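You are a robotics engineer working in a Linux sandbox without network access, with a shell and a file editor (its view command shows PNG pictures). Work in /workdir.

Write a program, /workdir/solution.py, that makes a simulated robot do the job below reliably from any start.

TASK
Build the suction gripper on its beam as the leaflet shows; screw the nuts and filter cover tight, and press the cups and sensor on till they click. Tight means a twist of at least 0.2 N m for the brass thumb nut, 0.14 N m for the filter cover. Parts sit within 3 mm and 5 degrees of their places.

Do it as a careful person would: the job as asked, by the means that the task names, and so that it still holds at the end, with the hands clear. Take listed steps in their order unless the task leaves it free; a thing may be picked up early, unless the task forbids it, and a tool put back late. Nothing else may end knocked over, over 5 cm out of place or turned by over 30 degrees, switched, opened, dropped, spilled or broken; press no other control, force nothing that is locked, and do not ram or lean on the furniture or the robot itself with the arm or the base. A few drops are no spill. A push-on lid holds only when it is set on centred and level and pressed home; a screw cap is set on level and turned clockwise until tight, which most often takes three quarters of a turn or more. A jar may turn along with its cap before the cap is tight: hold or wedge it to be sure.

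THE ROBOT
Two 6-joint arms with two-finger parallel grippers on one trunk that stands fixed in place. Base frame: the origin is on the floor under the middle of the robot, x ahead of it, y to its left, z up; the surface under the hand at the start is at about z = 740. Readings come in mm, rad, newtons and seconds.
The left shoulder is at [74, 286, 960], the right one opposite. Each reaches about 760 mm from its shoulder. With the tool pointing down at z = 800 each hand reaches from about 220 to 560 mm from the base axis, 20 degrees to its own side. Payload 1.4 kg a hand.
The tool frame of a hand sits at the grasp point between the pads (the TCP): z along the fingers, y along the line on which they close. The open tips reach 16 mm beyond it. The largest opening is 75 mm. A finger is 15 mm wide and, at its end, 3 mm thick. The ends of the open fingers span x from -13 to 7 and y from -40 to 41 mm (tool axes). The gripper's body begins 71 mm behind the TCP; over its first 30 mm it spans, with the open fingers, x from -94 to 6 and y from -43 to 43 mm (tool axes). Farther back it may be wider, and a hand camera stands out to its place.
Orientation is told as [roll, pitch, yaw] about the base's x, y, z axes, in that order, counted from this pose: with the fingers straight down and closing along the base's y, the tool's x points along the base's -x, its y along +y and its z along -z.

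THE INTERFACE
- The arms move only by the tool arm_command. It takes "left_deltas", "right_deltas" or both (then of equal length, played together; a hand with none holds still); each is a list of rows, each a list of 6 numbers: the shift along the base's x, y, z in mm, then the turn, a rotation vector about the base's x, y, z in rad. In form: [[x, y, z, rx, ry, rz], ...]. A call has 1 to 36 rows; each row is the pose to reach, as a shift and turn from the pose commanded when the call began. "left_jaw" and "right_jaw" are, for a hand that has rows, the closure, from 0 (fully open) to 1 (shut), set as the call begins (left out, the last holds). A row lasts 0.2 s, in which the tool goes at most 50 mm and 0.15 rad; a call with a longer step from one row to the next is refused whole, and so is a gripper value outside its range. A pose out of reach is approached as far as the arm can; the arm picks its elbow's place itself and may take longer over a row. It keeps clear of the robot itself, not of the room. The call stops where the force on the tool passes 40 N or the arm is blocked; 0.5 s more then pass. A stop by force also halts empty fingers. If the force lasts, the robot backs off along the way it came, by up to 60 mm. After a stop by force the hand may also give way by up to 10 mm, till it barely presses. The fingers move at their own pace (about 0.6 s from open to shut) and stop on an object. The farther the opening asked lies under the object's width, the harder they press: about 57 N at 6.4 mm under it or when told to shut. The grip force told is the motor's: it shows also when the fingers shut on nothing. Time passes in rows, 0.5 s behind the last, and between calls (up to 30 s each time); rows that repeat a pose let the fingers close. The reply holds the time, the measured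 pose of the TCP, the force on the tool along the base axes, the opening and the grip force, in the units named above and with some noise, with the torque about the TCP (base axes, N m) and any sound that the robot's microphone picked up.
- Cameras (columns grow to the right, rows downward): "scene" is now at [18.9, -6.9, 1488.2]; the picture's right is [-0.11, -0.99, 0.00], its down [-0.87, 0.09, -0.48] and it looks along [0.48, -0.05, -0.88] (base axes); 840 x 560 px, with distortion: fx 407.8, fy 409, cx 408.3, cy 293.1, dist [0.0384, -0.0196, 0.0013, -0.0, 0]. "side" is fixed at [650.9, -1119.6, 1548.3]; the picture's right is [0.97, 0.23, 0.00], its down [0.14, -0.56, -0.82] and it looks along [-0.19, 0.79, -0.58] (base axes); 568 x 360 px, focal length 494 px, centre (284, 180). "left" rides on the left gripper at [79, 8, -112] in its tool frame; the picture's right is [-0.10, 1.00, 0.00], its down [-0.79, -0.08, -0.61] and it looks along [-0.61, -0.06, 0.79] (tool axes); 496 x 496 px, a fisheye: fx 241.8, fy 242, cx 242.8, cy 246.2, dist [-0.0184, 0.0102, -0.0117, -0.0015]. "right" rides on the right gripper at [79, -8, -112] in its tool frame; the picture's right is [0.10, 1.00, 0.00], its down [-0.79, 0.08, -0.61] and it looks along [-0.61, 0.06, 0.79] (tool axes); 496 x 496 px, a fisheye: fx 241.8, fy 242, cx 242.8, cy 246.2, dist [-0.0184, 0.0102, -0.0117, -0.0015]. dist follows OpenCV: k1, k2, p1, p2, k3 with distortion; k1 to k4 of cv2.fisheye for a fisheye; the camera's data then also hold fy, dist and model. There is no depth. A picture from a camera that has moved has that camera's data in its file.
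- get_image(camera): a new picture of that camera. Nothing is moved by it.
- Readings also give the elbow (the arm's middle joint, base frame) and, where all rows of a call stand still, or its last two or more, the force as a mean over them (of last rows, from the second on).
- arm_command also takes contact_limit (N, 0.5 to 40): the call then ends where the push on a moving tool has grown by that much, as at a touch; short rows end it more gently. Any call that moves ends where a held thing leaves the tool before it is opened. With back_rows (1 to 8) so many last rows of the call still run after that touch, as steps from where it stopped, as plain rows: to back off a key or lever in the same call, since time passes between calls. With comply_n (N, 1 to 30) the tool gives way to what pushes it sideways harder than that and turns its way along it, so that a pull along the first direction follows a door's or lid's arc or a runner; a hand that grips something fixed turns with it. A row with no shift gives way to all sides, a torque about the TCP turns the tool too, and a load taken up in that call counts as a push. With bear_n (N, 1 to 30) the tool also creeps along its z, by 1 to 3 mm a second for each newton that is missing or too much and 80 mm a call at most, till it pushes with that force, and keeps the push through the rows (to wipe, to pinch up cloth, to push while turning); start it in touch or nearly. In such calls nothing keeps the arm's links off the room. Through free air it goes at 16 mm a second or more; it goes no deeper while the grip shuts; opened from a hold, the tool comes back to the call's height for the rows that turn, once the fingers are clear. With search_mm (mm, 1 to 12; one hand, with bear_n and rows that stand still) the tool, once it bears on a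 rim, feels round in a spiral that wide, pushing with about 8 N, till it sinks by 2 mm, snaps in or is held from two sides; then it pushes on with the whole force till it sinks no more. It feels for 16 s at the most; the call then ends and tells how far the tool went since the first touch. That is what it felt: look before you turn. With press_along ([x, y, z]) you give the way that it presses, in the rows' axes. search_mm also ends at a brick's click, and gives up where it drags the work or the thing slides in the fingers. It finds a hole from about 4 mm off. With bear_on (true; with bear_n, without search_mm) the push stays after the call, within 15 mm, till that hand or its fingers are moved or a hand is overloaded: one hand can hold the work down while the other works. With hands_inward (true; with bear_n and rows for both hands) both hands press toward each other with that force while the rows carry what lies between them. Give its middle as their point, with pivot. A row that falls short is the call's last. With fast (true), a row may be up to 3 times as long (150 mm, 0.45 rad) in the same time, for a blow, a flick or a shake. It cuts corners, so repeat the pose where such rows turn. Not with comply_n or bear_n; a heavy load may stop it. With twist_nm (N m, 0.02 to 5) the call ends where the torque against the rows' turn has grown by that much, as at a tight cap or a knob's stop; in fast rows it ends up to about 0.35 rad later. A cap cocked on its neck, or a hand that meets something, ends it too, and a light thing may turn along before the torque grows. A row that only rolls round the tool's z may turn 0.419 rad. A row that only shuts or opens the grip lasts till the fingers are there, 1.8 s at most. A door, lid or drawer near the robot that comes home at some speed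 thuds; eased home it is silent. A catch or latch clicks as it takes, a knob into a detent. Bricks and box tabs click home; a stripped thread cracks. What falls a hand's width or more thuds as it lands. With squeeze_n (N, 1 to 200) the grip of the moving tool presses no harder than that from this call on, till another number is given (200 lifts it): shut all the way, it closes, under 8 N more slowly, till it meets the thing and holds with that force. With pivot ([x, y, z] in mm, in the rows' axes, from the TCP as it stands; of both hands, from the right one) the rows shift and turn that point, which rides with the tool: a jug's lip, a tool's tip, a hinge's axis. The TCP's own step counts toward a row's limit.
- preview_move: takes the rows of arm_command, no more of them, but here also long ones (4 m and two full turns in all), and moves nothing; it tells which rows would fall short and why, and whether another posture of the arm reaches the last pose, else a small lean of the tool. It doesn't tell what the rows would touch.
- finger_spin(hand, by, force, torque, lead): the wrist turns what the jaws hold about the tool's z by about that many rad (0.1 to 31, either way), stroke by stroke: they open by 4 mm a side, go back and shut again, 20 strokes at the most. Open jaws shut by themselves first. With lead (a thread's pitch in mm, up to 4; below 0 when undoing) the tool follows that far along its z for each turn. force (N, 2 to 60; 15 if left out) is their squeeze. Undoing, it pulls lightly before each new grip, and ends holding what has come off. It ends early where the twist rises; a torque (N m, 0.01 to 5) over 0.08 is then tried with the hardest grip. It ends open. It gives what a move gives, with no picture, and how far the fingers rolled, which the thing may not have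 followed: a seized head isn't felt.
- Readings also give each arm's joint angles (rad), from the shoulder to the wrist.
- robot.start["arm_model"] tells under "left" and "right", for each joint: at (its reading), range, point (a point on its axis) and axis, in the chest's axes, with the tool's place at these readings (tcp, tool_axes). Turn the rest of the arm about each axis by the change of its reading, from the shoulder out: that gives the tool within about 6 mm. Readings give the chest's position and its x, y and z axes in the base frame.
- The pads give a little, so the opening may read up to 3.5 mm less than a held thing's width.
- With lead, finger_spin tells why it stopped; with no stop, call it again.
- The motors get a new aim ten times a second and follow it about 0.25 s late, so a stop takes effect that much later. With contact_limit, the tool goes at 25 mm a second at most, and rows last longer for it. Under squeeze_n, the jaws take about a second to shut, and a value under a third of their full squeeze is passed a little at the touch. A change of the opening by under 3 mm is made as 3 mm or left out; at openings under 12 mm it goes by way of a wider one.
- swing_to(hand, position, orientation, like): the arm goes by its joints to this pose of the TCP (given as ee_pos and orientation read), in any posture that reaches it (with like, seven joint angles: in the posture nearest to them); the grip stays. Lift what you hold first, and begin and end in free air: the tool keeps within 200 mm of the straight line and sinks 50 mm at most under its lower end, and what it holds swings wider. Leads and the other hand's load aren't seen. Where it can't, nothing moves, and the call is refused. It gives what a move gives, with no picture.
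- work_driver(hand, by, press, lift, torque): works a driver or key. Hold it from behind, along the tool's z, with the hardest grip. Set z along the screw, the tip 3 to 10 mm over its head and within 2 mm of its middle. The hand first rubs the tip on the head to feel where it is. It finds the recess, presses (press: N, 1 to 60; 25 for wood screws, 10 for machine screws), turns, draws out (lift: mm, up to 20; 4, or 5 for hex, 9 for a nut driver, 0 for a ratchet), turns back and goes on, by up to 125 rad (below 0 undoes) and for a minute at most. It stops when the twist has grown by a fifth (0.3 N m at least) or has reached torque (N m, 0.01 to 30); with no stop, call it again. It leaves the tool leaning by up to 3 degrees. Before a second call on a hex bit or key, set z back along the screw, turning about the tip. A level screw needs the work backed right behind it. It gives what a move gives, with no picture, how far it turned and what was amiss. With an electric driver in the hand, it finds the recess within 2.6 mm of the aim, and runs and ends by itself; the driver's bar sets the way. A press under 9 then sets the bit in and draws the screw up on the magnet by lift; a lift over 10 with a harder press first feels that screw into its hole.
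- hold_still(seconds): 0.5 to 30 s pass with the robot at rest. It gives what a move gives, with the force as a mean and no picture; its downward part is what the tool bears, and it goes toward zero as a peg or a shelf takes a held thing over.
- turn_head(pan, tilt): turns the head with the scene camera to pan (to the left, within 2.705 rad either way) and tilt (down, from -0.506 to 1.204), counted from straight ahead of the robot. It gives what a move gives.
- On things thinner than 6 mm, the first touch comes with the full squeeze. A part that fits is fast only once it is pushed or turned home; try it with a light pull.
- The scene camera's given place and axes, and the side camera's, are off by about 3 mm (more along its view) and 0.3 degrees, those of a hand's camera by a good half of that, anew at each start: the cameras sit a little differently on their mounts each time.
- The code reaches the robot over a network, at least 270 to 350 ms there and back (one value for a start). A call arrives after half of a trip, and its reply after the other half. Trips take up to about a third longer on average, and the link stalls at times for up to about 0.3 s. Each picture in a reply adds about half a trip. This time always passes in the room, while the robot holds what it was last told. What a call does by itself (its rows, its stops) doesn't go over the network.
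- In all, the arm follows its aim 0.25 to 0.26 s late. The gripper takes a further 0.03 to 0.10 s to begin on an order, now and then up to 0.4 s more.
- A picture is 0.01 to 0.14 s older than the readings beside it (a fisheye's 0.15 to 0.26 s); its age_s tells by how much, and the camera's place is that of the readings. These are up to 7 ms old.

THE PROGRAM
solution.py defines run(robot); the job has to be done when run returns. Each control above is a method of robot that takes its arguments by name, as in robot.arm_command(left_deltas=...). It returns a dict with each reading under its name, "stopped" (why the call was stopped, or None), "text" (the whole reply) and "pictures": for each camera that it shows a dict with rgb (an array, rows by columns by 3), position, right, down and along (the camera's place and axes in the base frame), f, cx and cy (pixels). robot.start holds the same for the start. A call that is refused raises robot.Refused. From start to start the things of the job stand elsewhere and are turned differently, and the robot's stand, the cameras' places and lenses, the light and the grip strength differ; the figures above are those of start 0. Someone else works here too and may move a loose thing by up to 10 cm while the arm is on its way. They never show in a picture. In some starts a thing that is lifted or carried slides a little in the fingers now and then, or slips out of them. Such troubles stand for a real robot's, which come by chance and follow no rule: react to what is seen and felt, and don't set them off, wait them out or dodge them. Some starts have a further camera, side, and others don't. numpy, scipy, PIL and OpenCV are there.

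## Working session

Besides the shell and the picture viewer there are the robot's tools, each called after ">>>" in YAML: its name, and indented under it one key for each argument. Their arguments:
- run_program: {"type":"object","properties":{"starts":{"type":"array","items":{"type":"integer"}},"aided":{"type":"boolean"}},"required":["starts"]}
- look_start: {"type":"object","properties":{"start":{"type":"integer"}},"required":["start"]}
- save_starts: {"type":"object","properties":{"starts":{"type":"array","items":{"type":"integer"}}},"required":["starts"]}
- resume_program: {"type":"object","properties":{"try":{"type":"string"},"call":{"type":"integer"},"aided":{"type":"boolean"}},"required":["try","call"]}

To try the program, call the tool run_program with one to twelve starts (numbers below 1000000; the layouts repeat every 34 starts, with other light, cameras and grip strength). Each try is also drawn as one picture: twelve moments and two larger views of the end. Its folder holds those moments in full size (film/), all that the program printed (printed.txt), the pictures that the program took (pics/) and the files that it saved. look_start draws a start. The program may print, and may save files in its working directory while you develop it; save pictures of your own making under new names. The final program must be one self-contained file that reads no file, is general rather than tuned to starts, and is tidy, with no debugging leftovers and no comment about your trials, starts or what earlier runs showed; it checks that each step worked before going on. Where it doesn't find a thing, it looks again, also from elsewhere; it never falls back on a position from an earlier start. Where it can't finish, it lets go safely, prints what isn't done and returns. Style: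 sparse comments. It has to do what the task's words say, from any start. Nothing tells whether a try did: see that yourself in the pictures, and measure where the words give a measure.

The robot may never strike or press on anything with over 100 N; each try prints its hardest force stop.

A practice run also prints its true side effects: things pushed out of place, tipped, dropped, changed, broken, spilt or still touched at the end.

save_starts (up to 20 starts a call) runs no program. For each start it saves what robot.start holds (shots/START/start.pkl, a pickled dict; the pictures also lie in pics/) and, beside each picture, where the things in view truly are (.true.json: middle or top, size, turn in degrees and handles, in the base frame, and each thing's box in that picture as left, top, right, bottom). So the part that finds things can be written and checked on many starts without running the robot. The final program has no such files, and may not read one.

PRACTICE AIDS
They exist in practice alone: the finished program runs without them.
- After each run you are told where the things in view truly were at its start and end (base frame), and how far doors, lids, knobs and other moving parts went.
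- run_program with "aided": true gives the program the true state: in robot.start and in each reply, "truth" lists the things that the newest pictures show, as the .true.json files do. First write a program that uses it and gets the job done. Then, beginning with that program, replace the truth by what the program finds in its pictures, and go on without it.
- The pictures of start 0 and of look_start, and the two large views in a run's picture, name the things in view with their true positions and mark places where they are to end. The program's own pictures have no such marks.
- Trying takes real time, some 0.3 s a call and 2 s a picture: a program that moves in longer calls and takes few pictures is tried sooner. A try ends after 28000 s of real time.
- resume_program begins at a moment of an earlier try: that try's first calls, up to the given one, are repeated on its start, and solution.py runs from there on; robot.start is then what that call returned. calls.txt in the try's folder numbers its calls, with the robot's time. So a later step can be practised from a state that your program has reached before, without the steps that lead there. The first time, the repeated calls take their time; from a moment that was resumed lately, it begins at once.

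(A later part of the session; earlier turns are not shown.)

```bash
cd /workdir; cat src/30_arm*
```

```text
# ---------------------------------------------------------------- an arm

FLEX = np.array([0, 1.2, -2.0, 10.0, 0, 0]) * 1e-3          # rad per N m, between reading and link
BACKLASH = np.array([3.3, 1.7, 0.3, 1.4, 3.3, 2.5]) * 1e-3
INWARD = rad(70)                                            # the trunk stops the first joint soon after
STIFFNESS = np.array([80.0, 80.0, 80.0, 10.0, 10.0, 10.0])  # N m per rad
# What is learnt of an arm: joint offsets, their local drift, its base's shift against the beam, its camera's turn.
ERROR_SPREAD = np.r_[rad([1.7, 1.0, 1.0, 2.8, 1.6, 3.6]), np.array([1.5, 2, 2, 3, 2.5, 2.5]) * 1e-3, 9, 7, 1.5, [0.003] * 3]
LEAD_SPREAD = np.array([3.0, 4.0, 5.0, 8.0, 7.0, 6.0]) * 1e-3
PULSE_GAIN = np.array([0.6, 0.7, 0.6, 0.45, 0.45, 0.5])
PULSE_NOISE = np.array([1.5, 3.0, 4.0, 2.0, 1.5, 2.0]) * 1e-3
# Newtons down, ahead and aside, in the order in which a push fit is tried.
PRESSES = [(6, 0, 0), (12, 0, 0), (17, 0, 0), (21, 0, 0), (24, 0, 0), (24, -3, 0), (24, 3, 0), (24, 0, 3), (24, 0, -3),
           (27, 0, 0), (27, -6, 0), (27, 6, 0), (30, 0, 0)]

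# Outline of the open right gripper as its camera sees it: segments in tool axes.
GRIPPER_OUTLINE = np.array([
    [11.4, 56.2, -57.3, 10.1, 42.6, -20.8], [9.7, 41.3, -15.8, 7.9, 38.7, 8.7], [-4.4, 36.5, 13.6, -43.9, 36.3, -43.2],
    [4.7, 37.4, 14.7, -1.1, 37.5, 15.3], [-21.2, 51.8, -69.5, 15.2, 52.4, -69.0], [9.7, -44.0, -20.6, 12.0, -55.9, -55.2],
    [7.6, -39.5, 8.6, 9.3, -42.7, -15.9], [-35.1, -36.9, -32.9, -1.3, -35.8, 9.4], [11.9, -56.1, -58.0, 12.9, -55.4, -73.3],
    [2.2, 18.7, -72.2, 1.2, -0.8, -71.8], [9.3, -6.3, -66.0, 9.3, -24.2, -66.0], [-4.6, -2.0, -67.4, -4.6, -1.7, -60.4],
]).reshape(-1, 2, 3)

# A finger from its inner face outward: (z, x from, x to, thickness).
FINGER = np.array([(16, -3, 7, 2), (8, -8, 8, 3), (-20, -28, 10, 6.5), (-48, -47, 11.5, 15), (-58, -75, 12, 19),
                   (-72, -94, 13, 19)], float)


def gripper_hulls(opening):
    """Convex pieces of the gripper, in tool axes."""
    hulls = [corners((13, -94), (-46, 46), (-65, -100)), corners((-10, -75), (-32, 32), (-100, -200))]
    for s in (-1, 1):
        rings = [corners((x0, x1), s * (opening / 2 + np.array([0, thick])), [z]) for z, x0, x1, thick in FINGER]
        hulls += [np.vstack(pair) for pair in zip(rings, rings[1:])]
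    return hulls


def nominal_mount(side):
    along = unit([-0.6117, 0.0594 * side, 0.7888])
    right = np.array([0.0976 * side, 0.9952, 0])
    right = unit(right - along * (along @ right))
    return pose(np.c_[right, np.cross(along, right), along], [78.5, -7.8 * side, -112.3])


def blend(A, B, t, turn=None):
    """Pose between A and B; a tool that closes level keeps doing so."""
    turn = wrap(yaw_of(B) - yaw_of(A)) if turn is None else turn
    rest = logm((rz(turn) @ A[:3, :3]).T @ B[:3, :3])
    return pose(rz(turn * t) @ A[:3, :3] @ expm(rest * t), A[:3, 3] * (1 - t) + B[:3, 3] * t)


class Arm:
    """Moves one arm by its true pose, working against the friction of each joint."""

    def __init__(self, robot, name):
        self.robot, self.name = robot, name
        self.errors, self.doubt = np.zeros(18), np.diag(ERROR_SPREAD**2)
        self.play, self.seat = np.zeros(6), nominal_mount(SIDE[name])
        self.lead_trim, self.pulse_trim = np.zeros((2, 6)), np.zeros((2, 6))
        self.travel, self.snaps, self.slip, self.barred = np.zeros(6), 0, None, []
        self.q = self.joints(robot.start)
        self.take(robot.start)
        self.lead_doubt = np.diag(np.r_[np.zeros(6), LEAD_SPREAD, LEAD_SPREAD]**2)
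        self.reset_aim(0.5)

    def reset_aim(self, spread, strain=0.0):
        """Takes the measured pose for the commanded one, with so many mm of doubt."""
        self.aim = forward(self.name, self.q + strain)
        self.lead_doubt[:6], self.lead_doubt[:, :6] = 0, 0
        self.lead_doubt[:6, :6] = np.diag(spread * np.repeat([1, 0.004], 3))**2

    def joints(self, reply):
        return np.delete(reply[self.name + "_joint angles"], 2)

    def take(self, reply):
        q = self.joints(reply)
        self.play = np.clip(self.play + (q - self.q) / BACKLASH, -1, 1)
        self.travel += abs(q - self.q)
        self.q, self.reply = q, reply
        self.snaps += any(sound in str(reply.get("heard")) for sound in ("snap", "click"))
        self.opening = reply[self.name + "_opening"]
        self.force = np.array(reply.get(self.name + "_mean force", reply[self.name + "_contact_force"]))
        self.load = jacobian(self.name, q).T @ np.r_[1e-3 * self.force, reply[self.name + "_torque"]]

    @property
    def offset(self):
        return self.errors[:6] + self.errors[6:12]

    @property
    def base(self):
        return self.errors[12:15]

    @property
    def mount(self):
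        return self.seat @ pose(expm(self.errors[15:]))

    @property
    def link_angles(self):
        return self.q + self.offset + FLEX * gravity(self.name, self.q) - BACKLASH * self.play

    @property
    def tool(self):
        return shifted(forward(self.name, self.link_angles), self.base)

    def jacobian(self, point):
        return jacobian(self.name, self.link_angles, point - self.base)

    def reading_for(self, T):
        q = inverse(self.name, shifted(T, -self.base))
        return q - self.offset - FLEX * gravity(self.name, q)

    def slack(self, T):
        """How far the nearest joint is from its limit at these poses."""
        q = inverse(self.name, shifted(T, -self.base))
        limits = np.minimum(q - self.offset - Q_MIN, Q_MAX - q + self.offset).min(-1)
        for barred in self.barred:
            limits = np.minimum(limits, norm(q - self.offset - barred, axis=-1))
        return np.minimum(limits, np.minimum(q[..., 2] - Q_MIN[2], 2.5 * (INWARD - q[..., 0])))

    def friction(self, q):
        """Half width of each joint's dead band, and the command offset at its middle."""
        load = gravity(self.name, q)
        band = np.array([6.5, 10, 5, 22, 18, 14]) + np.array([0, 2.3, 2.7, 8, 8, 8]) * abs(load)
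        return band * 1e-3, -np.array([0, 0.5, 0.8, 4, 4, 4]) * load * 1e-3

    def send(self, commands, opening=None, resumes=2, **options):
        """Plays joint commands, one a row. A stop for a slip in the fingers is noted, and the move goes on."""
        poses = []
        for q in commands:
            T, before = forward(self.name, np.clip(q, Q_MIN + 0.005, Q_MAX - 0.005)), poses[-1] if poses else self.aim
            step = gap(before, T)
            n = int(max(norm(step[:3]) / 49, norm(step[3:]) / 0.145) / (3 if options.get("fast") else 1)) + 1
            poses += [twist(step * (k + 1) / n, before[:3, 3]) @ before for k in range(n)]
        if opening is not None:
            options[self.name + "_jaw"] = float(np.clip(1 - opening / 75, 0, 1))
        for i in range(0, len(poses), 36):
            rows = [gap(self.aim, T).tolist() for T in poses[i:i + 36]]
            reply = self.robot.arm_command(**{self.name + "_deltas": rows}, **options)
            self.take(reply)
            if reply["stopped"]:
                self.reset_aim(4.0)
                if "left the tool" in reply["stopped"] and resumes:
                    self.slip = self.tool[:3, 3]
                    nearest = norm(np.array(commands) - self.q, axis=1).argmin()
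                    return self.send(commands[nearest:], None, resumes - 1, **options)
                break
            if any("out of reach" in key for key in reply):
                self.barred = self.barred[-3:] + [self.q]
                self.reset_aim(6.0, -self.load / STIFFNESS)
                raise Trouble(f"the {self.name} arm fell short")
            self.aim = poses[i:i + 36][-1]
        return reply

    def rest_command(self):
        return self.q + self.friction(self.q)[1]

    def commands_for(self, poses):
        """Commands that lead each joint by its friction, the readings they should give and the ways they end in."""
        commands, way, last = [], np.zeros(6), self.q - BACKLASH * self.play
        for T in poses:
            q = self.reading_for(T)
            way = np.clip(way + (q - last) / 0.002, -1, 1)
            band, sag = self.friction(q)
            lead = band + np.where(way > 0, *self.lead_trim)
            commands.append(q + sag + way * (lead + BACKLASH))
            last = q
        return commands, last + way * BACKLASH, way

    def route(self, targets, speed):
        """Poses a row apart through the targets, easing in and out."""
        poses = [self.tool] + list(targets)
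        steps = [gap(a, b) for a, b in zip(poses, poses[1:])]
        knots = np.cumsum([0] + [max(norm(s[:3]), 330 * norm(s[3:]), 1e-3) for s in steps])
        n = int(knots[-1] / (0.2 * speed) * 1.3) + 2
        t = np.arange(1, n + 1) / n
        places = np.interp((t - 0.3 * np.sin(2 * np.pi * t) / (2 * np.pi)) * knots[-1], knots, np.arange(len(knots)))
        spans = np.minimum(places.astype(int), len(steps) - 1)
        return [blend(poses[k], poses[k + 1], u - k) for k, u in zip(spans, places)]

    def glide(self, *targets, speed=200, opening=None, free=True):
        before = self.q
        commands, goal, way = self.commands_for(self.route(targets, speed))
        stretched = goal[2] < 0.62     # a nearly straight elbow follows late
        reply = self.send(commands + commands[-1:] * (2 + 3 * stretched) + [goal + self.friction(goal)[1]] * (1 + stretched), opening)
        if reply["stopped"]:
            raise Trouble(f"the {self.name} arm was stopped: {reply['stopped']}")
        if free:
            self.learn(goal, way * (abs(goal - before) > 0.02) * (abs(way) > 0.9))

    def learn(self, goal, way):
        """Kalman update of the commanded pose and the leads from where the moved joints came to rest."""
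        R, moved = self.aim[:3, :3], way != 0
        turn = np.eye(6)
        turn[3:, 3:] = R
        H = np.c_[np.linalg.solve(jacobian(self.name, self.q), turn), np.diag(way > 0) * -1, np.diag(way < 0)][moved]
        P = self.lead_doubt + np.diag(np.r_[np.zeros(6), LEAD_SPREAD, LEAD_SPREAD] * 0.15)**2
        S = H @ P @ H.T + np.diag(LEAD_SPREAD[moved] * 0.5)**2
        limit = 3 * np.sqrt(np.diag(S))
        K = P @ H.T @ np.linalg.inv(S)
        x, self.lead_doubt = K @ np.clip((self.q - goal)[moved], -limit, limit), P - K @ H @ P
        self.aim = pose(R @ expm(x[3:6]), self.aim[:3, 3] + x[:3])
        self.lead_trim = self.lead_trim + x[6:].reshape(2, 6)

    def nudge(self, step):
        """Moves joints by a few mrad with one short pulse of the command."""
        way, before = np.sign(step), self.q
        step = step + BACKLASH * (way - self.play) * abs(way)
        band, sag = self.friction(before)
        kick = way * (1.55 * band + np.where(way > 0, *self.pulse_trim)) + step / PULSE_GAIN
        rest = before + sag
        self.send([rest, rest + kick, rest], fast=True)
        learn = 0.6 * np.clip((step - self.q + before) * way, -0.006, 0.006) / PULSE_GAIN
        self.pulse_trim = np.clip(self.pulse_trim + learn * np.array([way > 0, way < 0]), -0.02, 0.03)

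    def settle(self, target, tolerance=(1.0, 1.0, 1.0, 0.02), point=(0, 0, 0), tries=6, slant=(0, 0)):
        """Brings a point of the tool within the tolerance (x, y, z, turn) of its target, x and y counted along a slant."""
        weight = np.diag(1 / np.r_[tolerance[:3], [tolerance[3]] * 3])
        weight[:2, 2] = -np.divide(slant, tolerance[:2])
        here = pose(None, point)
        for attempt in range(tries + 1):
            error = weight @ gap(self.tool @ here, target @ here)
            if abs(error).max() < 1 or attempt == tries:
                return abs(error).max()
            J = weight @ self.jacobian(apply(self.tool, point))
            plans = []
            for use in map(np.array, itertools.product((0, 1), repeat=6)):
                step = np.linalg.solve((J * use).T @ (J * use) + np.eye(6) * 0.03**-2, (J * use).T @ error)
                noise = (PULSE_NOISE + 0.15 * abs(step)) * use
                plans.append((norm(error - J @ step)**2 + 0.4 * norm(J * noise)**2, step * use))
            cost, step = min(plans, key=lambda plan: plan[0])
            if cost > norm(error)**2 - 0.3:
                return abs(error).max()
            if abs(step).max() > 0.025:
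                self.glide(target, speed=60)
            else:
                self.nudge(step)

    def grip(self, opening, rows=3, **options):
        self.send([self.rest_command()] * rows, opening, **options)

    def relax(self):
        self.grip(None, 2)

    def bearing_down(self, commands, point, force, aside=(0, 0)):
        """The commands with a downward push at a point added."""
        wrench = 1e-3 * np.r_[aside, -force, 0, 0, 0]
        return [q + jacobian(self.name, q + self.offset, point - self.base).T @ wrench / STIFFNESS for q in commands]

    def dip_commands(self, point, depth):
        """Commands that lower a point by the shoulder alone, which keeps it from straying sideways."""
        band, sag = self.friction(self.q)
        way, drop = np.sign(depth), depth / -self.jacobian(point)[2, 1]
        lead = way * (band[1] + self.lead_trim[int(way < 0), 1]) + BACKLASH[1] * (way - self.play[1])
        return [self.q + sag + np.eye(6)[1] * (lead + drop * k / 3) for k in (1, 2, 3, 3)]

    def slant(self, point):
        """How far a point goes along x and y for each mm that the shoulder lifts it."""
        way = self.jacobian(point)[:3, 1]
        return way[:2] / way[2]

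    def twirl(self, target, point, depth, force, angles):
        """Sets a point down and turns to and fro about it under a light push, so that a hole finds its pin."""
        path = np.concatenate([np.linspace(a, b, int(abs(b - a) / 0.1) + 2)[1:] for a, b in zip((0, *angles), angles)])
        commands = self.bearing_down(self.commands_for([turned(target, a, point) for a in path])[0], point, force)
        self.send(self.dip_commands(point, depth) + commands + commands[-1:], fast=True)

    def push(self, target, point, force):
        commands = self.commands_for(self.route([target], 30))[0]
        commands = [self.bearing_down([q], point, force * (k + 1) / len(commands))[0] for k, q in enumerate(commands)]
        self.send(commands + commands[-1:] * 2)

    def snap_down(self, point):
        """Presses down at a point ever harder, then rocks, till a snap is heard. Returns whether it was."""
        rest, before, ahead = self.rest_command(), self.snaps, rz(yaw_of(self.tool))[:2, :2]
        for force, *aside in PRESSES:
            reply = self.send(self.bearing_down([rest] * 3, point, force, ahead @ aside))
            note('  force', force, aside, (apply(self.tool, TIP) - point) @ rz(yaw_of(self.tool)), self.force @ rz(yaw_of(self.tool)))
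            if self.snaps > before or reply["stopped"]:
                break
        self.send([q for share in (0.6, 0.3, 0) for q in self.bearing_down([rest] * 2, point, share * force)])
        self.unsettle(0.08)
        return self.snaps > before

    def stroke(self, start, centre, angle, opening, wait, force=0.0, **options):
        """Sets the fingers, waits so many rows for them and turns about the vertical through the centre."""
        n = int(abs(angle) / (0.17 if angle < 0 else 0.24)) + 2
        t = np.arange(1, n + 1) / n
        t = t - 0.2 * np.sin(2 * np.pi * t) / (2 * np.pi)
        commands, goal, _ = self.commands_for([turned(start, angle * u, centre) for u in t])
        commands = self.bearing_down(commands, centre, force)
        rows = [self.rest_command()] * wait + commands + commands[-1:] + [goal + self.friction(goal)[1]]
        return self.send(rows, opening, fast=True, **options)

    def twist_about(self, point):
        """The torque on the tool about the vertical through a point, N m."""
        return self.reply[self.name + "_torque"][2] + 1e-3 * np.cross(self.tool[:3, 3] - point, self.force)[2]

    def picture(self):
        keep = np.ones(18)
        keep[6:12] = np.exp(-self.travel.sum() / 1.5 - 0.15 * np.minimum(self.travel / 0.005, 1))
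        self.errors, self.travel = self.errors * keep, np.zeros(6)
        self.doubt = self.doubt * np.outer(keep, keep) + np.diag(ERROR_SPREAD**2 * (1 - keep**2))
        view = View(self.robot.get_image(camera=self.name)["pictures"][self.name], self.tool @ self.mount)
        for hull in gripper_hulls(self.opening):
            view.hide(apply(self.tool, hull))
        return view

    def sensitivity(self, view):
        """How the arm's errors move things in its picture, and the spread of that twist about the camera."""
        G = np.zeros((6, 18))
        G[:, :6] = G[:, 6:12] = -self.jacobian(view.eye)
        G[:3, 12:15], G[3:, 15:] = -np.eye(3), -view.C[:3, :3]
        return G, G @ self.doubt @ G.T + np.diag([0.3] * 3 + [0.0007] * 3)**2

    def doubt_at(self, view, point):
        """Covariance of where a point appears in a view, from the arm's errors."""
        A = np.c_[np.eye(3), np.cross(np.eye(3), point - view.eye).T]
        return A @ self.sensitivity(view)[1] @ A.T

    def unsettle(self, share):
        self.doubt = self.doubt + np.diag(share * ERROR_SPREAD)**2

    def correct(self, view, G, S, fit):
        self.errors = self.errors + self.doubt @ G.T @ np.linalg.solve(S, fit.x)
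        view.C = self.tool @ self.mount

    def calibrate(self, view, marks, others):
        """Kalman update of the arm's errors from the beam and what is fixed on it. Returns the fit's score."""
        G, S = self.sensitivity(view)
        fit, unsure = view.fit(marks, others, S, (6, 4, 3, 2, 2), view.eye, room=True), np.diag(S)[3:].max() > 0.012**2
        if unsure or (fit.score < 0.62 and fit.count > 150):
            more = np.diag(0.35 * ERROR_SPREAD)**2
            wide = S + G @ more @ G.T + unsure * np.diag([6] * 3 + [0.015] * 3)**2
            best = search_beam(view, marks, others, wide, fit, 20 if unsure else 5 * (fit.score < 0.45))
            note('  search', fit.score, int(fit.count), best.score, int(best.count), deg(best.x - fit.x))
            if best.score > max(fit.score + 0.07 * (not unsure), 0.58):
                self.doubt = self.doubt + more
                self.correct(view, G, wide, best)
                G, S = self.sensitivity(view)
                fit = view.fit(marks, others, S, (4, 3, 2, 2), view.eye, room=True)
        if fit.score < (0.65 if unsure else 0.45) or fit.count < (150 if unsure else 80):
            return 0.0
        self.correct(view, G, S, fit)
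        W, PG = np.linalg.inv(S), self.doubt @ G.T
        self.doubt = self.doubt - PG @ (W - W @ np.linalg.solve(fit.info + W, W)) @ PG.T
        self.doubt = (self.doubt + self.doubt.T) / 2
        return fit.score

    def seat_camera(self, view):
        """Finds how the camera sits on its mount from the outline of the open fingers."""
        side, t = SIDE[self.name], np.linspace(0, 1, 10)[:, None]
        ends = GRIPPER_OUTLINE * [1, side, 1]
        P = (ends[:, :1] * (1 - t) + ends[:, 1:] * t).reshape(-1, 3)
        G = np.repeat(unit(ends[:, 1] - ends[:, 0]), 10, 0) * side
        sigma, x = np.array([2.0] * 3 + [0.003] * 3), np.zeros(6)

        def seat(x):
            return nominal_mount(side) @ pose(expm(x[3:]), x[:3])

        for reach in (10, 7, 4, 3, 2, 2):
            uv, n = view.lens.across(inv(seat(x)), P, G)
            offset, quality = match(view.image, uv, n, np.full((len(P), 3), 1 / 240), reach)
            J = np.stack([((view.lens.project(apply(inv(seat(x + e)), P)) - uv) * n).sum(1) / e.sum()
                          for e in np.diag(sigma * 1e-3)], 1)
            dx = np.zeros(6)
            for _ in range(4):
                w = quality / (1 + ((offset - J @ dx) / max(0.3 * reach, 0.5))**2)**2
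                dx = np.linalg.solve((J.T * w) @ J + np.diag(sigma**-2), (J.T * w) @ offset - x / sigma**2)
            x = x + dx
        return np.mean((quality > 0) & (abs(offset - J @ dx) < 0.7)), seat(x)


def search_beam(view, marks, others, spread, fit, tries):
    """Looks for a better fit of the beam: slid along its length, and from scattered starts."""
    def fitted(start, reaches):
        return view.fit(marks, others, spread, reaches, view.eye, start, room=True)

    def slid(fit):
        for _ in range(2):
            shift = view.displaced(fit.D).slide(marks, others, 36) if fit.score > 0.3 else 0 * UP
            if abs(shift[1]) > 1.5 or (norm(shift) > 4 and fit.score < 0.7):
                fit = max(fit, fitted(fit.x + [*shift, 0, 0, 0], (5, 4, 3, 2, 2)), key=worth)
        return fit

    def worth(fit):
        return fit.score * np.sqrt(fit.count)

    best = slid(fit)
    for start in view.scatter(marks, others, spread, view.eye, tries) if tries and best.score < 0.8 else ():
        best = max(best, slid(fitted(start, (6, 5, 4, 3, 2, 2))), key=worth)
        if best.score > 0.8:
            break
    return best


def find_beam(view):
    """Searches a picture from a fixed camera for the beam. Returns the score and the body."""
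    P, G, gauges, weight = view.outline([Body(BEAM, pose(None, (540, 0, TABLE)))], [])
    keep = np.random.default_rng(0).random(len(P)) < weight * 500 / max(weight.sum(), 1)
    P, G, gauges = P[keep] - (540, 0, TABLE), G[keep], gauges[keep]
    if len(P) < 50:
        return 0.0, None
    image, ys, guesses = cv2.GaussianBlur(view.image, (0, 0), 1.0), np.arange(-120, 121, 6), []
    for yaw, x in itertools.product(rad([-4, -2, 0, 2, 4]), range(380, 720, 3)):
        n = view.lens.across(inv(view.C) @ pose(rz(yaw), (x, 0, TABLE)), P, G)[1]
        uv = view.project(P @ rz(yaw).T + np.c_[0 * ys + x, ys, 0 * ys + TABLE][:, None])
        merit = np.clip(((sample(image, uv + 2 * n) - sample(image, uv - 2 * n)) * gauges).sum(2), -0.3, 0.7).mean(1)
        guesses.append((merit.max(), x, ys[merit.argmax()], yaw))
    found = []
    for _, x, y, yaw in sorted(guesses)[-4:]:
        beam = Body(BEAM, pose(rz(yaw), (x, y, TABLE)))
        fit = view.fit([beam], [], [10, 10, 3, 0.004, 0.004, 0.02], (4, 3, 2, 2, 2))
        T = fit.D @ beam.T
        found.append((fit.score, Body(BEAM, pose(rz(yaw_of(T)), (T[0, 3], T[1, 3], TABLE)))))
    return max(found, key=lambda f: f[0])
```

```bash
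cd /workdir; cat src/40_world*
```

```text
# ---------------------------------------------------------------- the table

CELL = 2.5
GRID = np.stack(np.meshgrid(np.arange(100, 1020, CELL), np.arange(-620, 620, CELL), indexing="ij"), -1)
PLATFORM = 160, 865     # front edge and top of the platform that carries the arms
OTHER, WOOD, GREY, GOLD, RED, BLUE = range(6)
KINDS_BY_TINT = {BLUE: ["cross arm"], GOLD: ["nut", "sensor"], RED: ["cup"], GREY: ["cover", "filter"]}
TILTS = {"nut": (45, 90, 135), "cup": (80,), "filter": (90,), "cover": (90,)}


def cells(X):
    ij = np.clip(np.round((X[..., :2] - GRID[0, 0]) / CELL).astype(int), 0, np.array(GRID.shape[:2]) - 1)
    return ij[..., 0], ij[..., 1]


def disc(radius):
    n = int(radius / CELL + 0.5)
    return (np.hypot(*np.mgrid[-n:n + 1, -n:n + 1]) * CELL <= radius + 0.5).astype(np.uint8)


def tint_of(colour):
    r, g, b = np.moveaxis(colour, -1, 0)
    rules = [(r > 1.6 * g + 4, RED), (b > 1.5 * r + 6, BLUE), ((g > 1.6 * b + 4) & (r > g), GOLD),
             (b > 0.84 * r, GREY), (g > 70, WOOD)]
    return np.select(*zip(*rules), OTHER).astype(np.uint8)


class Level:
    """What some views show at each cell of a level, apart from the bodies already known."""

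    def __init__(self, views, height, area, known, top):
        self.views, self.area = views, area
        self.points = np.c_[GRID[area], np.full(area.sum(), TABLE + height)]
        self.tints, self.greens, self.weights = [], [], []
        for view in views:
            uv = np.zeros(GRID.shape)
            uv[area] = view.project(self.points)
            colour = sample(view.image, uv)[area]
            self.tints.append(tint_of(colour))
            self.greens.append(colour[:, 1].copy())
            D = self.points - view.eye
            far, ground = norm(D, axis=1), self.points - D * (height - 1) / D[:, 2:]
            self.weights.append(view.shows(self.points) * np.minimum(280 / far, 1.4)**3 * (far < 560) * top[cells(ground)])
        self.doubt = 0.02 + 0.12 * sum(self.weights)
        self.explain(known)

    def explain(self, bodies):
        for view, tints, greens, weights in zip(self.views, self.tints, self.greens, self.weights):
            k = np.flatnonzero(weights)
            D = self.points[k] - view.eye
            depth, colour, who = cast(bodies, view.eye, unit(D))
            k, far, depth, colour = (a[who != -1] for a in (k, norm(D, axis=1), depth, colour))
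            alike = (tints[k] != GREY) | ((greens[k] > 0.58 * colour[:, 1]) & (greens[k] < 1.25 * colour[:, 1]))
            weights[k[(depth < far) | ((tint_of(colour) == tints[k]) & alike)]] = 0

    def share(self, tint):
        votes = np.zeros(self.area.shape, np.float32)
        votes[self.area] = sum(w * (t == tint) for t, w in zip(self.tints, self.weights)) / (sum(self.weights) + self.doubt)
        return votes


def find_rectangle(votes, width, length, yaws, rim=8):
    """The rectangle that stands out best from its rim: how well, and its pose on the table."""
    n = int((np.hypot(width, length) / 2 + rim) / CELL) + 1
    spots, best = np.moveaxis(np.mgrid[-n:n + 1, -n:n + 1], 0, -1) * CELL, (-1, None)
    for yaw in yaws:
        out = (abs(spots @ rz(yaw)[:2, :2]) - [width / 2, length / 2]).max(-1)
        inner = np.clip(0.5 - out / CELL, 0, 1)
        ring = np.clip(0.5 - (out - rim) / CELL, 0, 1) - inner
        merit = cv2.filter2D(votes, -1, inner / inner.sum() - 0.7 * ring / ring.sum(), borderType=cv2.BORDER_CONSTANT)
        ij = np.unravel_index(merit.argmax(), merit.shape)
        if merit[ij] > best[0]:
            best = merit[ij], pose(rz(yaw), (*GRID[ij], TABLE))
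    return best


def draw(heights, body):
    """Raises a height map to the top of each of the body's solids."""
    for solid in body.shape.solids:
        X = apply(body.T, solid.hull)
        lo, hi = cells(X.min(0) - CELL), cells(X.max(0) + CELL)
        patch = heights[lo[0]:hi[0] + 1, lo[1]:hi[1] + 1]
        outline = cv2.convexHull(np.round((X[:, :2] - GRID[lo])[:, ::-1] / CELL * 16).astype(np.int32))
        inside = cv2.fillConvexPoly(np.zeros(patch.shape, np.uint8), outline, 1, shift=4) > 0
        patch[inside] = np.maximum(patch[inside], X[:, 2].max())


class World:
    def __init__(self, beam):
        self.beam, self.seats = beam, seats_on(beam)
        self.plates, self.leaflet, self.loose = [], [], []
        self.top, self.wall = np.ones(GRID.shape[:2], bool), np.inf

    @property
    def fitted(self):
        return [seat for seat in self.seats if seat.filled]

    @property
    def marks(self):
        """The things whose places are known best."""
        return [self.beam] + [seat for seat in self.seats if seat.fast and seat.kind in ("cross arm", "nut")]

    def bodies(self, *without):
        return [b for b in [self.beam] + self.plates + self.leaflet + self.loose + self.fitted if b not in without]

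    def around(self, body, reach=150):
        return [b for b in self.bodies(body) if norm(b.centre - body.centre) < b.shape.radius + body.shape.radius + reach]

    def missing(self, kind):
        return max(NEEDED[kind] - sum(p.kind == kind for p in self.loose + self.fitted), 0)

    def ground(self):
        """Heights of the table, the robot's own platform and the leaflet."""
        heights = np.where(GRID[..., 0] < PLATFORM[0], PLATFORM[1], TABLE).astype(np.float32)
        for body in self.leaflet:
            foot = (GRID - body.p[:2]) @ rz(yaw_of(body.T))[:2, :2]
            under = (foot[..., 0] > -3) & (abs(foot[..., 1]) < body.shape.hull[:, 1].max() + 3)
            heights[under] += np.minimum((foot[under, 0] + 3) * np.tan(LEAFLET_SLOPE), 270)
        return heights

    def map_table(self, views):
        """Finds the table's top, the leaflet and the plates."""
        everywhere = np.ones(GRID.shape[:2], bool)
        level = Level(views, 1, everywhere, [self.beam], everywhere)
        wood, grey = level.share(WOOD), level.share(GREY)
        _, labels, stats, _ = cv2.connectedComponentsWithStats(cv2.erode((wood > 0.5).astype(np.uint8), disc(4)))
        outline = cv2.findNonZero((labels == 1 + stats[1:, cv2.CC_STAT_AREA].argmax()).astype(np.uint8))
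        self.top = cv2.dilate(cv2.fillConvexPoly(np.zeros(wood.shape, np.uint8), cv2.convexHull(outline), 1), disc(4)) > 0
        self.wall = GRID[self.top][:, 1].max()
        foot = np.minimum(np.roll(grey, -2, 0), np.roll(wood, 3, 0)) * (abs(GRID[..., 0] - self.beam.p[0] - 150) < 120)
        merit, T = find_rectangle(foot, 8, 420, rad(np.arange(-20, 20.1, 0.5)))
        note('leaflet',merit,T[:3,3])
        self.leaflet = [Body(LEAFLET, T @ pose(ry(-LEAFLET_SLOPE), (-4, 0, 0)))] if merit > 0.25 else []
        votes, self.plates = Level(views, PLATE_TOP, self.top, [self.beam] + self.leaflet, self.top).share(GREY), []
        for shape in PLATES:
            merit, T = find_rectangle(votes, *np.ptp(shape.hull, axis=0)[:2], rad(np.arange(0, 180, 3)))
            if merit > 0.5:
                plate = Body(shape, T)
                locate(self.best_views(views, plate.centre, 4), plate, self.bodies(), [2, 2, 0.01, 1e-4, 1e-4, 0.03], (4, 3, 2))
                self.plates.append(plate)
                footprint = np.zeros_like(votes)
                draw(footprint, plate)
                votes[footprint > 0] = 0

    def best_views(self, views, point, count, without=None):
        """The nearest views with a free sight of the point, from different sides."""
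        ring = point + corners((-12, 12), (-12, 12), (0, 8))
        known, ranked, chosen = self.bodies(without), [], []
        for view in views:
            far = norm(ring - view.eye, axis=1)
            clear = view.shows(ring) & (cast(known, view.eye, unit(ring - view.eye))[0] > far - 10)
            if clear.mean() > 0.6:
                ranked.append((clear.mean()**2 / far.mean(), view))
        while ranked and len(chosen) < count:
            ranked.sort(key=lambda r: r[0])
            chosen.append(ranked.pop()[1])
            way = unit(chosen[-1].eye - point)
            ranked = [(w * min(1, 0.55 + 0.6 * norm(unit(v.eye - point) - way)), v) for w, v in ranked]
        return chosen

    def resting(self, kind, R, xy):
        """A part turned by R with its middle over xy, on the table or on a plate."""
        shape = SHAPES[kind]
        on_plate = any(p.shape.distance(apply(inv(p.T), [[*xy, TABLE + 4]]))[0] < 0 for p in self.plates)
        z = TABLE + PLATE_TOP * on_plate - (shape.hull @ R[2]).min()
        return Part(kind, pose(R, (*(xy - R[:2] @ shape.centre), z)))

    def guesses(self, kind, xy, yaw, usual):
        """Ways in which a part may rest, each with the spread of its fit."""
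        flat, turning, free = [5, 5, 0.01, 1e-4, 1e-4, 1e-4], [5, 5, 0.01, 1e-4, 1e-4, 0.2], [5, 5, 2, 0.15, 0.15, 0.25]
        ways = [rz(a) for a in np.arange(12) * np.pi / 6]
        if kind == "cross arm":
            turns = [(rz(yaw), turning)] if usual else [(rz(yaw) @ ry(rad(a)), free) for a in (90, -90, 110, -110)]
        elif kind == "sensor":
            faces = (ry(np.pi / 2), np.eye(3)) if usual else (rx(np.pi / 2), rx(np.pi))
            turns = [(R @ face, turning) for face in faces for R in ways[:6 if abs(face[2, 2]) > 0.5 else 12]]
        elif usual:
            turns = [(np.eye(3), flat)]
        else:
            turns = [(R @ ry(rad(a)), free) for a in TILTS[kind] for R in ways] + [(rx(np.pi), flat)] * (kind != "filter")
        return [(self.resting(kind, R, xy), spread) for R, spread in turns]

    def identify(self, views, kinds, xy, yaw=0.0, without=None):
        """The kind and pose that best explain the edges round a spot: score and part."""
        views = self.best_views(views, np.r_[xy, TABLE + 12], 3, without)
        others = [b for b in self.bodies(without) if norm(b.centre[:2] - xy) < b.shape.radius + 150]
        best = (0.0, None)
        for usual in (True, False):
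            for kind in kinds if best[0] < 0.7 else ():
                tried = [(locate(views[:1], part, others, spread, (6, 4, 3, 2)), part, spread)
                         for part, spread in self.guesses(kind, xy, yaw, usual)]
                for _, part, spread in sorted(tried, key=lambda t: -t[0])[:6]:
                    locate(views[::-1], part, others, spread, (4, 3, 2))
                    score = locate(views, part, others, np.minimum(spread, [1, 1, 1, 0.05, 0.05, 0.05]), (3, 2))
                    score -= 0.1 * (not usual) + 0.06 * max(abs(self.support_gap(part, others)) - 1.5, 0)
                    best = max(best, (score, part), key=lambda b: b[0])
        return best

    @staticmethod
    def support_gap(part, others):
        """How far a part floats over what is under and round it; below 0 where it overlaps."""
        X = apply(part.T, np.vstack([part.shape.hull, part.shape.centre]))
        return min([X[:, 2].min() - TABLE] + [b.shape.distance(apply(inv(b.T), X)).min() for b in others])

    def search(self, views):
        """Adds the parts that the views show and that are not yet known."""
        taken = np.zeros(self.top.shape, np.float32)
        for body in self.leaflet:
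            draw(taken, body)
        taken = cv2.dilate(taken, disc(6))
        draw(taken, self.beam)
        top = cv2.erode(self.top.astype(np.uint8), disc(3)) > 0
        area = top & (taken == 0) & (GRID[..., 0] < 860)
        level, found = Level(views, 12, area, self.bodies(), top), []
        for tint in KINDS_BY_TINT:
            found += self.search_level(level, tint)
        if len(views) > 1 and (self.missing("filter") or self.missing("cover")):
            found += self.search_level(Level(views, 22, area, self.bodies(), top), GREY)
        return found

    def search_level(self, level, tint):
        kinds, found = KINDS_BY_TINT[tint], []
        taken, spot = np.zeros(GRID.shape[:2], np.float32), disc(7)
        for part in self.loose:
            draw(taken, part)
        untried = (cv2.dilate(taken, disc(4)) == 0).astype(np.float32)
        for _ in range(NEEDED[kinds[0]] + 5):
            votes = level.share(tint) * untried
            dense = cv2.filter2D(votes, -1, spot / spot.sum())
            if dense.max() < (0.4 if tint == GREY else 0.5) or (tint == GREY and not any(map(self.missing, kinds))):
                break
            if tint == BLUE:
                merit, T = find_rectangle(votes, 22, 140, rad(np.arange(0, 180, 6)))
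                xy, yaw = T[:2, 3], yaw_of(T)
                if merit < 0.3:
                    break
            else:
                xy, yaw = GRID[np.unravel_index(dense.argmax(), dense.shape)], 0.0
                for _ in range(4):
                    w = (votes > 0.6 * dense.max()) * (norm(GRID - xy, axis=-1) < 24) + 1e-12
                    xy = np.tensordot(w, GRID, 2) / w.sum()
            score, part = self.identify(level.views, kinds, xy, yaw)
            note('  blob', kinds, xy, float(dense.max()), score, part and (part.kind, part.centre.round(1), round(np.degrees(tilt_of(part.T)))))
            untried[norm(GRID - xy, axis=-1) < 20] = 0
            if score + 0.4 * dense.max() > 0.62:
                self.loose.append(part)
                found.append(part)
                level.explain([part])
        return found

    def absent(self, view, part, fit):
        """Whether a view shows plainly that the part is not where it was."""
        if fit.count < 15 or fit.score > 0.4:
            return False
        points = apply(fit.D @ part.T, part.shape.centre + 0.6 * (part.shape.edges(UP)[0] - part.shape.centre))
        points = points[view.shows(points)]
        _, colour, who = cast([part.moved(fit.D)] + self.around(part), view.eye, unit(points - view.eye))
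        if (who == 0).sum() < 20:
            return False
        seen = sample(view.image, view.project(points[who == 0])[None])[0]
        agree = np.mean(tint_of(seen) == tint_of(colour[who == 0]))
        note('   absent?', part.kind, part.centre, fit.score, fit.count, agree)
        return agree < 0.5 or fit.score < 0.08

    def recheck(self, view, point, without):
        """Forgets the parts near a point that have been moved. Returns whether there were any."""
        near = [p for p in self.loose if p is not without and norm(p.centre - point) < 130 + p.shape.radius]
        spread = [2.5, 2.5, 1.0, 1e-4, 1e-4, 0.03]
        gone = [p for p in near if self.absent(view, p, view.fit([p], self.around(p), spread, (5, 3, 2), p.centre))]
        self.loose = [p for p in self.loose if p not in gone]
        return bool(gone)
```

```bash
cd /workdir; cat src/50_plan*
```

```text
# ---------------------------------------------------------------- planning

GRIP = np.array([1.0, 0, 8])    # tool axes: the middle of a hold
TIP = np.array([6.0, 0, 15.5])  # and where the shut fingers press
LEAN_STEP = rad(5)
LEANS, HEADINGS = np.arange(-7, 12) * LEAN_STEP, rad(np.arange(-180, 180, 7.5))
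RELAY = 3.0                     # cost of setting a part down and taking it up again

# A handle closes along one of the part's axes, or on something round where the axis is None.
Handle = namedtuple("Handle", "point axis width cost lift", defaults=(0, 0))
HANDLES = {
    "cross arm": [Handle((0, y, 22), 0, 22, cost) for y, cost in ((0, 0), (-28, 2), (28, 2), (-56, 6), (56, 6))]
    + [Handle((0, y, 35), None, 10.6, 7) for y in (-NIPPLE_Y, NIPPLE_Y)],
    "nut": [Handle((0, 0, 13), None, 25.5), Handle((0, 0, 13), None, 25.5, 2, 4.5)],
    "cup": [Handle((0, 0, 13), None, 22.8), Handle((0, 0, 13), None, 22.8, 2, 5.5)],
    "filter": [Handle((0, 0, 16), None, 16), Handle((0, 0, 16), None, 16, 2, 5.5)],
    "cover": [Handle((0, 0, 24), None, 29.6)],
    "sensor": [Handle((0, 0, 20), 1, 33.8), Handle((0, 0, 20), 0, 18, 0.5)],
}
Hold = namedtuple("Hold", "arm handle opening point headings costs")
Move = namedtuple("Move", "cost part hold heading lean seat spot end_heading end_lean", defaults=(None,) * 8)
NO_MOVE = Move(np.inf)


def cheapest(moves):
    return min(moves, key=lambda move: move.cost, default=NO_MOVE)


def lowest_index(costs):
    return np.unravel_index(costs.argmin(), costs.shape)


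def grasp_pose(point, heading, lean, reach=GRIP):
    return tool_pose(point, heading, lean) @ pose(None, -reach)


def heading_and_lean(T):
    along = T[:3, 2] @ rz(yaw_of(T))
    return yaw_of(T), np.arctan2(along[0], -along[2])


@functools.lru_cache(None)
def hand_cloud(hand, opening):
    """Points on the fingers, the gripper's body, the camera and the wrist, in tool axes."""
    z = np.arange(16, -72, -3.0)
    back, front, thick = (np.interp(-z, -FINGER[:, 0], FINGER[:, k]) for k in (1, 2, 3))
    fingers = [np.c_[x, s * (opening / 2 + k * thick), z] for s in (-1, 1) for x in (back, front) for k in (0, 1)]
    tips = corners((-0.5, 2, 4.5), (-opening / 2 - 1, opening / 2 + 1), [16])
    across = np.linspace(-46, 46, 11)
    body = [corners(np.linspace(-94, 13, 12), across, [-65]), corners((-94, 13), across, (-74, -83, -92, -100))]
    camera = apply(nominal_mount(SIDE[hand]), corners((-12, -4, 4, 12), (-12, -4, 4, 12), (-22, -10, 2)))
    wrist = WRIST + 58 * unit(corners(*[(-3, -1, 1, 3)] * 3))
    return np.vstack(fingers + [tips] + body + [camera, wrist]).astype(np.float32)


class Relief:
    """Height map of the table, widened by several margins."""

    MARGINS = (0, 2.5, 5, 7.5, 10)

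    def __init__(self, world, without=None, ghosts=()):
        heights = world.ground()
        for body in world.bodies(without, *world.leaflet) + list(ghosts):
            draw(heights, body)
        self.levels, self.wall = [cv2.dilate(heights, disc(margin)) for margin in self.MARGINS], world.wall

    @staticmethod
    def place(poses, cloud):
        poses = poses.astype(np.float32)
        return cloud @ poses[:, :3, :3].transpose(0, 2, 1) + poses[:, None, :3, 3]

    def clearance(self, poses, cloud):
        """Room round the cloud at each pose; room under it counts for more than room beside it."""
        X = self.place(poses, cloud)
        (i, j), z = cells(X), X[..., 2]
        room, near = np.full(z.shape, 12.0), z - self.levels[-1][i, j] < 5
        i, j, z = i[near], j[near], z[near]
        room[near] = np.min([np.hypot(max(margin - CELL / 2, 0), 2.5 * np.maximum(z - heights[i, j], 0))
                             for margin, heights in zip(self.MARGINS, self.levels)], 0)
        return np.minimum(room.min(1), 0.5 * (self.wall - X[..., 1].max(1)))

    def headroom(self, poses, cloud):
        X = self.place(poses, cloud)
        return (X[..., 2] - cv2.dilate(self.levels[-1], disc(10))[cells(X)]).min(1)


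def lean_cost(lean):
    return ((lean - rad(18)) / rad(28))**2


def rate(arm, relief, point, headings, opening, reach=GRIP):
    """How awkward it is to have the hand at a point, for each heading and lean."""
    T = np.tile(np.eye(4), (len(headings), len(LEANS), 1, 1))
    T[..., :3, :3] = np.array([rz(h) for h in headings])[:, None] @ np.array([ry(-lean) @ DOWN for lean in LEANS])
    T[..., :3, 3] = point - T[..., :3, :3] @ reach
    slack = np.minimum(arm.slack(T), arm.slack(raised(T, 30)) + 0.06)
    room = np.zeros(slack.shape)
    room[slack > 0.12] = relief.clearance(T[slack > 0.12], hand_cloud(arm.name, round(opening)))
    turn = wrap(headings - bearing(point - shoulder(arm.name)))[:, None]
    costs = lean_cost(LEANS) + (turn / rad(75))**2 + 20 * np.maximum(0.45 - slack, 0)**2 + 0.14 * np.maximum(7.5 - room, 0)**2
    return np.where(room > 1.5, costs, np.inf)


def closings(part, handle):
    """Where the fingers take a handle, and the headings at which they close level on it."""
    point, axis = apply(part.T, handle.point), part.T[:3, 2]
    point[2] = max(point[2], apply(part.T, part.shape.hull)[:, 2].min() + 12.5) + handle.lift
    if handle.axis is None:
        return point, HEADINGS if abs(axis[2]) > 0.97 else bearing(axis) + np.array([0, np.pi])
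    across = part.T[:3, handle.axis]
    return point, bearing(across) + np.array([-0.5, 0.5] if abs(across[2]) < 0.25 else []) * np.pi


def tippings(part, heading):
    """Ways to set down a part held at this heading: lean steps to make, the tip that leaves it at rest, and the cost."""
    ahead, aside, up = part.T[:3, 2] @ rz(heading)
    if part.upright or abs(aside) > 0.3:
        return [(0, 0.0, 0.0)]
    ways = []
    for rest in (0, np.pi / 2, -np.pi / 2):
        tip = wrap(np.arctan2(ahead, up) - rest)
        for steps in range(-len(LEANS) + 1, len(LEANS)):
            short = abs(tip - steps * LEAN_STEP)
            if short < rad(19) and abs(steps) <= abs(tip) / LEAN_STEP + 0.5:
                ways.append((steps, tip, (short / rad(14))**2))
    return ways


def stepped(costs, steps):
    """Costs over the leans, read so many steps further on."""
    k = np.arange(len(LEANS)) + steps
    return np.where((k >= 0) & (k < len(LEANS)), costs[..., k % len(LEANS)], np.inf)


class Planner:
    """Chooses hands, holds and places for the things as they stand now."""

    def __init__(self, world, arms):
        self.world, self.arms, self.relief, self.placings = world, arms, Relief(world), {}

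    def holds(self, part, relief):
        found, best = [], np.inf
        for handle, (spare, extra) in itertools.product(HANDLES[part.kind], ((16, 0), (9, 1.5))):
            point, headings = closings(part, handle)
            extra += handle.cost
            if len(headings) == 0 or (len(headings) > 2 and best < extra + 1):
                continue
            trailing = (part.centre - point)[:2] @ [np.cos(headings), np.sin(headings)] < -15
            for arm in self.arms:
                costs = rate(arm, relief, point, headings, handle.width + spare) + extra
                costs[np.ix_(trailing, LEANS > rad(31))] = np.inf
                if np.isfinite(costs.min()):
                    found.append(Hold(arm, handle, handle.width + spare, point, headings, costs))
                    best = min(best, costs.min())
        return found

    def effort(self, part, ghosts=()):
        """The cost of the easiest hold on a part."""
        return min([hold.costs.min() for hold in self.holds(part, Relief(self.world, part, ghosts))] + [np.inf])

    def placing(self, seat, arm, handle, turn):
        """Headings and costs for holding a part at its seat, with room to turn it to and fro."""
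        key = seat, arm, handle, turn
        if key not in self.placings:
            point, headings = closings(Part(seat.kind, seat.home @ pose(rz(turn))), handle)
            costs = sum(rate(arm, self.relief, point, headings + swing, handle.width + 12) for swing in (-0.22, 0.22))
            self.placings[key] = headings, costs + 3.0 * (LEANS < 0)
        return self.placings[key]

    def ease(self, seat):
        handles = [handle for handle in HANDLES[seat.kind] if handle.cost < 3]
        return min(self.placing(seat, arm, handle, 0)[1].min() + handle.cost for arm in self.arms for handle in handles)

    def direct(self, part, holds, seat):
        """The best way to carry a part to its seat in one hold."""
        moves = []
        for hold in holds if part.upright else ():
            if part.kind in ROUND:
                headings, costs = self.placing(seat, hold.arm, hold.handle, 0)
                total = hold.costs.min(0) + costs.min(0)
                k = total.argmin()
                moves.append(Move(total[k], part, hold, hold.headings[hold.costs[:, k].argmin()], LEANS[k],
                                  seat, None, headings[costs[:, k].argmin()], LEANS[k]))
            for turn in (0, np.pi) if hold.handle.axis is not None and hold.handle.cost < 3 else ():
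                headings, costs = self.placing(seat, hold.arm, hold.handle, turn)
                i, k = lowest_index(hold.costs + costs)
                moves.append(Move(hold.costs[i, k] + costs[i, k], part, hold, hold.headings[i], LEANS[k],
                                  seat, None, headings[i], LEANS[k]))
        return cheapest(moves)

    def ghosts(self, kind, bars=None):
        """What will stand on the beam, or on some of its cross arms, by the last part of a kind."""
        order = list(NEEDED)
        return [seat for seat in self.world.seats if not seat.filled and order.index(seat.kind) <= order.index(kind)
                and (bars is None or any(abs(seat.p[1] - bar.p[1]) < 20 for bar in bars))]

    def spots(self, without):
        """Free places on the table, and a map of the room round each cell."""
        taken = np.zeros(GRID.shape[:2], np.float32)
        for body in self.world.bodies(without) + self.ghosts("sensor"):
            draw(taken, body)
        room = cv2.distanceTransform(((taken == 0) & self.world.top).astype(np.uint8), cv2.DIST_L2, 5) * CELL
        reach = np.array([norm(GRID - shoulder(hand)[:2], axis=-1) for hand in SIDE])
        merit = np.where((room > 27) & (reach.min(0) < 620), np.minimum(room, 50) - 0.04 * abs(reach - 470).mean(0), -99)
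        found = []
        while merit.max() > -99 and len(found) < 22:
            found.append(GRID[lowest_index(-merit)])
            merit[norm(GRID - found[-1], axis=-1) < 50] = -99
        return found, room

    def onward(self, part, relief, seats):
        """What it will cost to bring a part to one of the seats from where it would then rest."""
        holds, ease = self.holds(part, relief), min(map(self.ease, seats))
        costs = [hold.costs.min() + 3 * RELAY + ease for hold in holds] + [np.inf]
        if part.upright:
            return min([c - RELAY for c in costs] + [self.direct(part, holds, seat).cost for seat in seats])
        for hold in holds:
            for heading, row in zip(hold.headings, hold.costs) if len(hold.headings) == 2 else ():
                costs += [(row + stepped(lean_cost(LEANS), steps)).min() + cost + RELAY + ease
                          for steps, tip, cost in tippings(part, heading)
                          if (ry(-tip) @ rz(-heading) @ part.T[:3, 2])[2] > 0.9]
        return min(costs)

    def puts(self, part, holds, spots):
        """Ways to set a part down elsewhere: the move, the part at rest there, and a key for its like."""
        relief, headings, tables = Relief(self.world, part), HEADINGS[::2], {}
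        for hold in holds:
            spins = part.kind in ROUND and len(hold.headings) > 2
            for i in [None] if spins else np.argsort(hold.costs.min(1))[:2]:
                rows = hold.costs.argmin(0) if spins else np.full(len(LEANS), i)
                pick, heading = hold.costs[rows, np.arange(len(LEANS))], hold.headings[rows[0]]
                local = pose(rz(-heading)) @ shifted(part.T, -hold.point)
                for steps, tip, extra in tippings(part, heading):
                    if not np.isfinite((pick + stepped(0 * LEANS, steps)).min()):
                        continue
                    tipped = pose(ry(-steps * LEAN_STEP)) @ local
                    height = round(0.5 - apply(tipped, part.shape.hull)[:, 2].min() / 2) * 2 - 1
                    rest = ry(-tip) @ local[:3, :3]
                    plain = part.kind in ROUND and rest[2, 2] > 0.9
                    for n, spot in enumerate(spots):
                        key = hold.arm, n, height, hold.opening
                        if key not in tables:
                            tables[key] = rate(hold.arm, relief, np.r_[spot, TABLE + height], headings, hold.opening)
                        total = pick + stepped(tables[key], steps) + extra + RELAY
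                        for j in [lowest_index(total)[0]] if plain else np.flatnonzero(np.isfinite(total.min(1))):
                            k, R = total[j].argmin(), rz(headings[j])
                            move = Move(total[j, k], part, hold, hold.headings[rows[k]], LEANS[k],
                                        None, spot, headings[j], LEANS[k] + steps * LEAN_STEP)
                            xy = spot + R[:2] @ apply(tipped, part.shape.centre)
                            yield move, R @ rest, xy, (n, plain or tuple(np.round(5 * R @ rest)[:, 1:].flat))

    def relocation(self, part, holds, seats, in_the_way=False):
        """The best way to set a part down where it is easier to take to one of the seats."""
        later, (spots, room) = Relief(self.world, part, self.ghosts(part.kind)), self.spots(None if in_the_way else part)
        outline, ease = part.shape.edges(UP)[0], min(map(self.ease, seats))
        best, known, staying = NO_MOVE, {}, self.onward(part, later, seats)
        for move, R, xy, key in sorted(self.puts(part, holds, spots), key=lambda put: put[0].cost):
            if move.cost + ease >= best.cost:
                break
            if move.cost + ease + (RELAY + 2) * (R[2, 2] < 0.9) >= best.cost:
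                continue
            if key not in known:
                there = self.world.resting(part.kind, R, xy)
                free = room[cells(apply(there.T, outline))].min()
                known[key] = self.onward(there, later, seats) + (max(36 - free, 0) / 14)**2 if free > 10 else np.inf
            if known[key] < staying - 1 or in_the_way:
                best = cheapest([best, move._replace(cost=move.cost + known[key])])
        return best

    def open_seats(self, kind):
        return [seat for seat in self.world.seats if seat.kind == kind and not seat.filled]

    def clearing(self, part):
        return self.relocation(part, self.holds(part, Relief(self.world, part)), self.open_seats(part.kind), True)

    def unloading(self, arm, part, handle):
        """The best way to set down a part that is in the hand."""
        heading, lean = heading_and_lean(arm.tool)
        costs = np.where(abs(LEANS - lean) == abs(LEANS - lean).min(), 0, np.inf)[None]
        hold = Hold(arm, handle, handle.width + 14, apply(arm.tool, GRIP), np.array([heading]), costs)
        return self.relocation(part, [hold], self.open_seats(part.kind), True)

    def next_move(self, kind):
        parts, seats = [part for part in self.world.loose if part.kind == kind], self.open_seats(kind)
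        holds = [self.holds(part, Relief(self.world, part)) for part in parts]
        effort = np.array([min([hold.costs.min() for hold in ways] + [200]) for ways in holds])
        direct = [[self.direct(part, ways, seat) for seat in seats] for part, ways in zip(parts, holds)]
        relayed = effort[:, None] + RELAY + np.minimum([self.ease(seat) for seat in seats], 200)
        costs = np.minimum([[move.cost for move in row] for row in direct], relayed + 1.5)
        due = np.array([seat.p[0] > max(other.p[0] for other in seats) - 50 for seat in seats])
        urge = np.zeros(len(parts))
        if kind == "cross arm":
            urge = np.minimum([self.effort(part, self.ghosts(kind)) for part in parts], effort + 20) - effort
        pairs = [(i, j) for i, j in zip(*linear_sum_assignment(costs * (1 + 0.2 * due)))]
        for i, j in sorted(pairs, key=lambda p: (not due[p[1]], costs[p] - urge[p[0]])):
            move = direct[i][j]
            if move.cost > relayed[i, j] + 0.5:
                move = cheapest([move, self.relocation(parts[i], holds[i], [seats[j]])])
            if np.isfinite(move.cost):
                return self.rescue(move) or move
        return cheapest(self.clearing(other) for part in parts for other in self.world.loose
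                        if other is not part and norm(other.centre - part.centre) < other.shape.radius + 50)

    def rescue(self, move):
        """A move for a part that this cross arm and what goes on it would shut in."""
        if move.seat is None or move.part.kind != "cross arm":
            return None
        bars = [seat for seat in self.world.fitted if seat.kind == "cross arm"] + [move.seat]
        for part in sorted(self.world.loose, key=lambda part: part.p[0]):
            if part is not move.part and part.centre[0] > self.world.beam.p[0] - 150:
                later = self.effort(part, self.ghosts(part.kind, bars))
                if later > 4 and later > self.effort(part) + 1.5:
                    clearing = self.clearing(part)
                    if np.isfinite(clearing.cost):
                        return clearing
        return None

    def stance(self, point, opening, reach=GRIP, without=None):
        """The best hand for a point, with its heading and lean."""
        relief = Relief(self.world, without)
        tables = [rate(arm, relief, point, HEADINGS, opening, reach) for arm in self.arms]
        n, i, k = lowest_index(np.array(tables))
        if not np.isfinite(tables[n][i, k]):
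            raise Trouble("no hand reaches there")
        return self.arms[n], HEADINGS[i], LEANS[k]

    def sweep(self, seat, opening):
        """The best hand and lean for screwing a part, and the headings between which it turns."""
        relief, point, best = Relief(self.world, seat), apply(seat.home, HANDLES[seat.kind][0].point), (np.inf,)
        for arm in self.arms:
            costs = rate(arm, relief, point, HEADINGS, opening) + 3.0 * (LEANS < 0)
            for steps in range(3, 17):
                window = np.array([np.roll(costs, -n, 0) for n in range(steps + 1)])
                total = window.max(0) + window.mean(0) + 3 * (16 / steps - 1)
                i, k = lowest_index(total)
                if total[i, k] < best[0]:
                    best = total[i, k], arm, LEANS[k], HEADINGS[i] + steps * rad(7.5), HEADINGS[i]
        if not np.isfinite(best[0]):
            raise Trouble(f"no room to turn the {seat.kind}")
        return best[1:]
```

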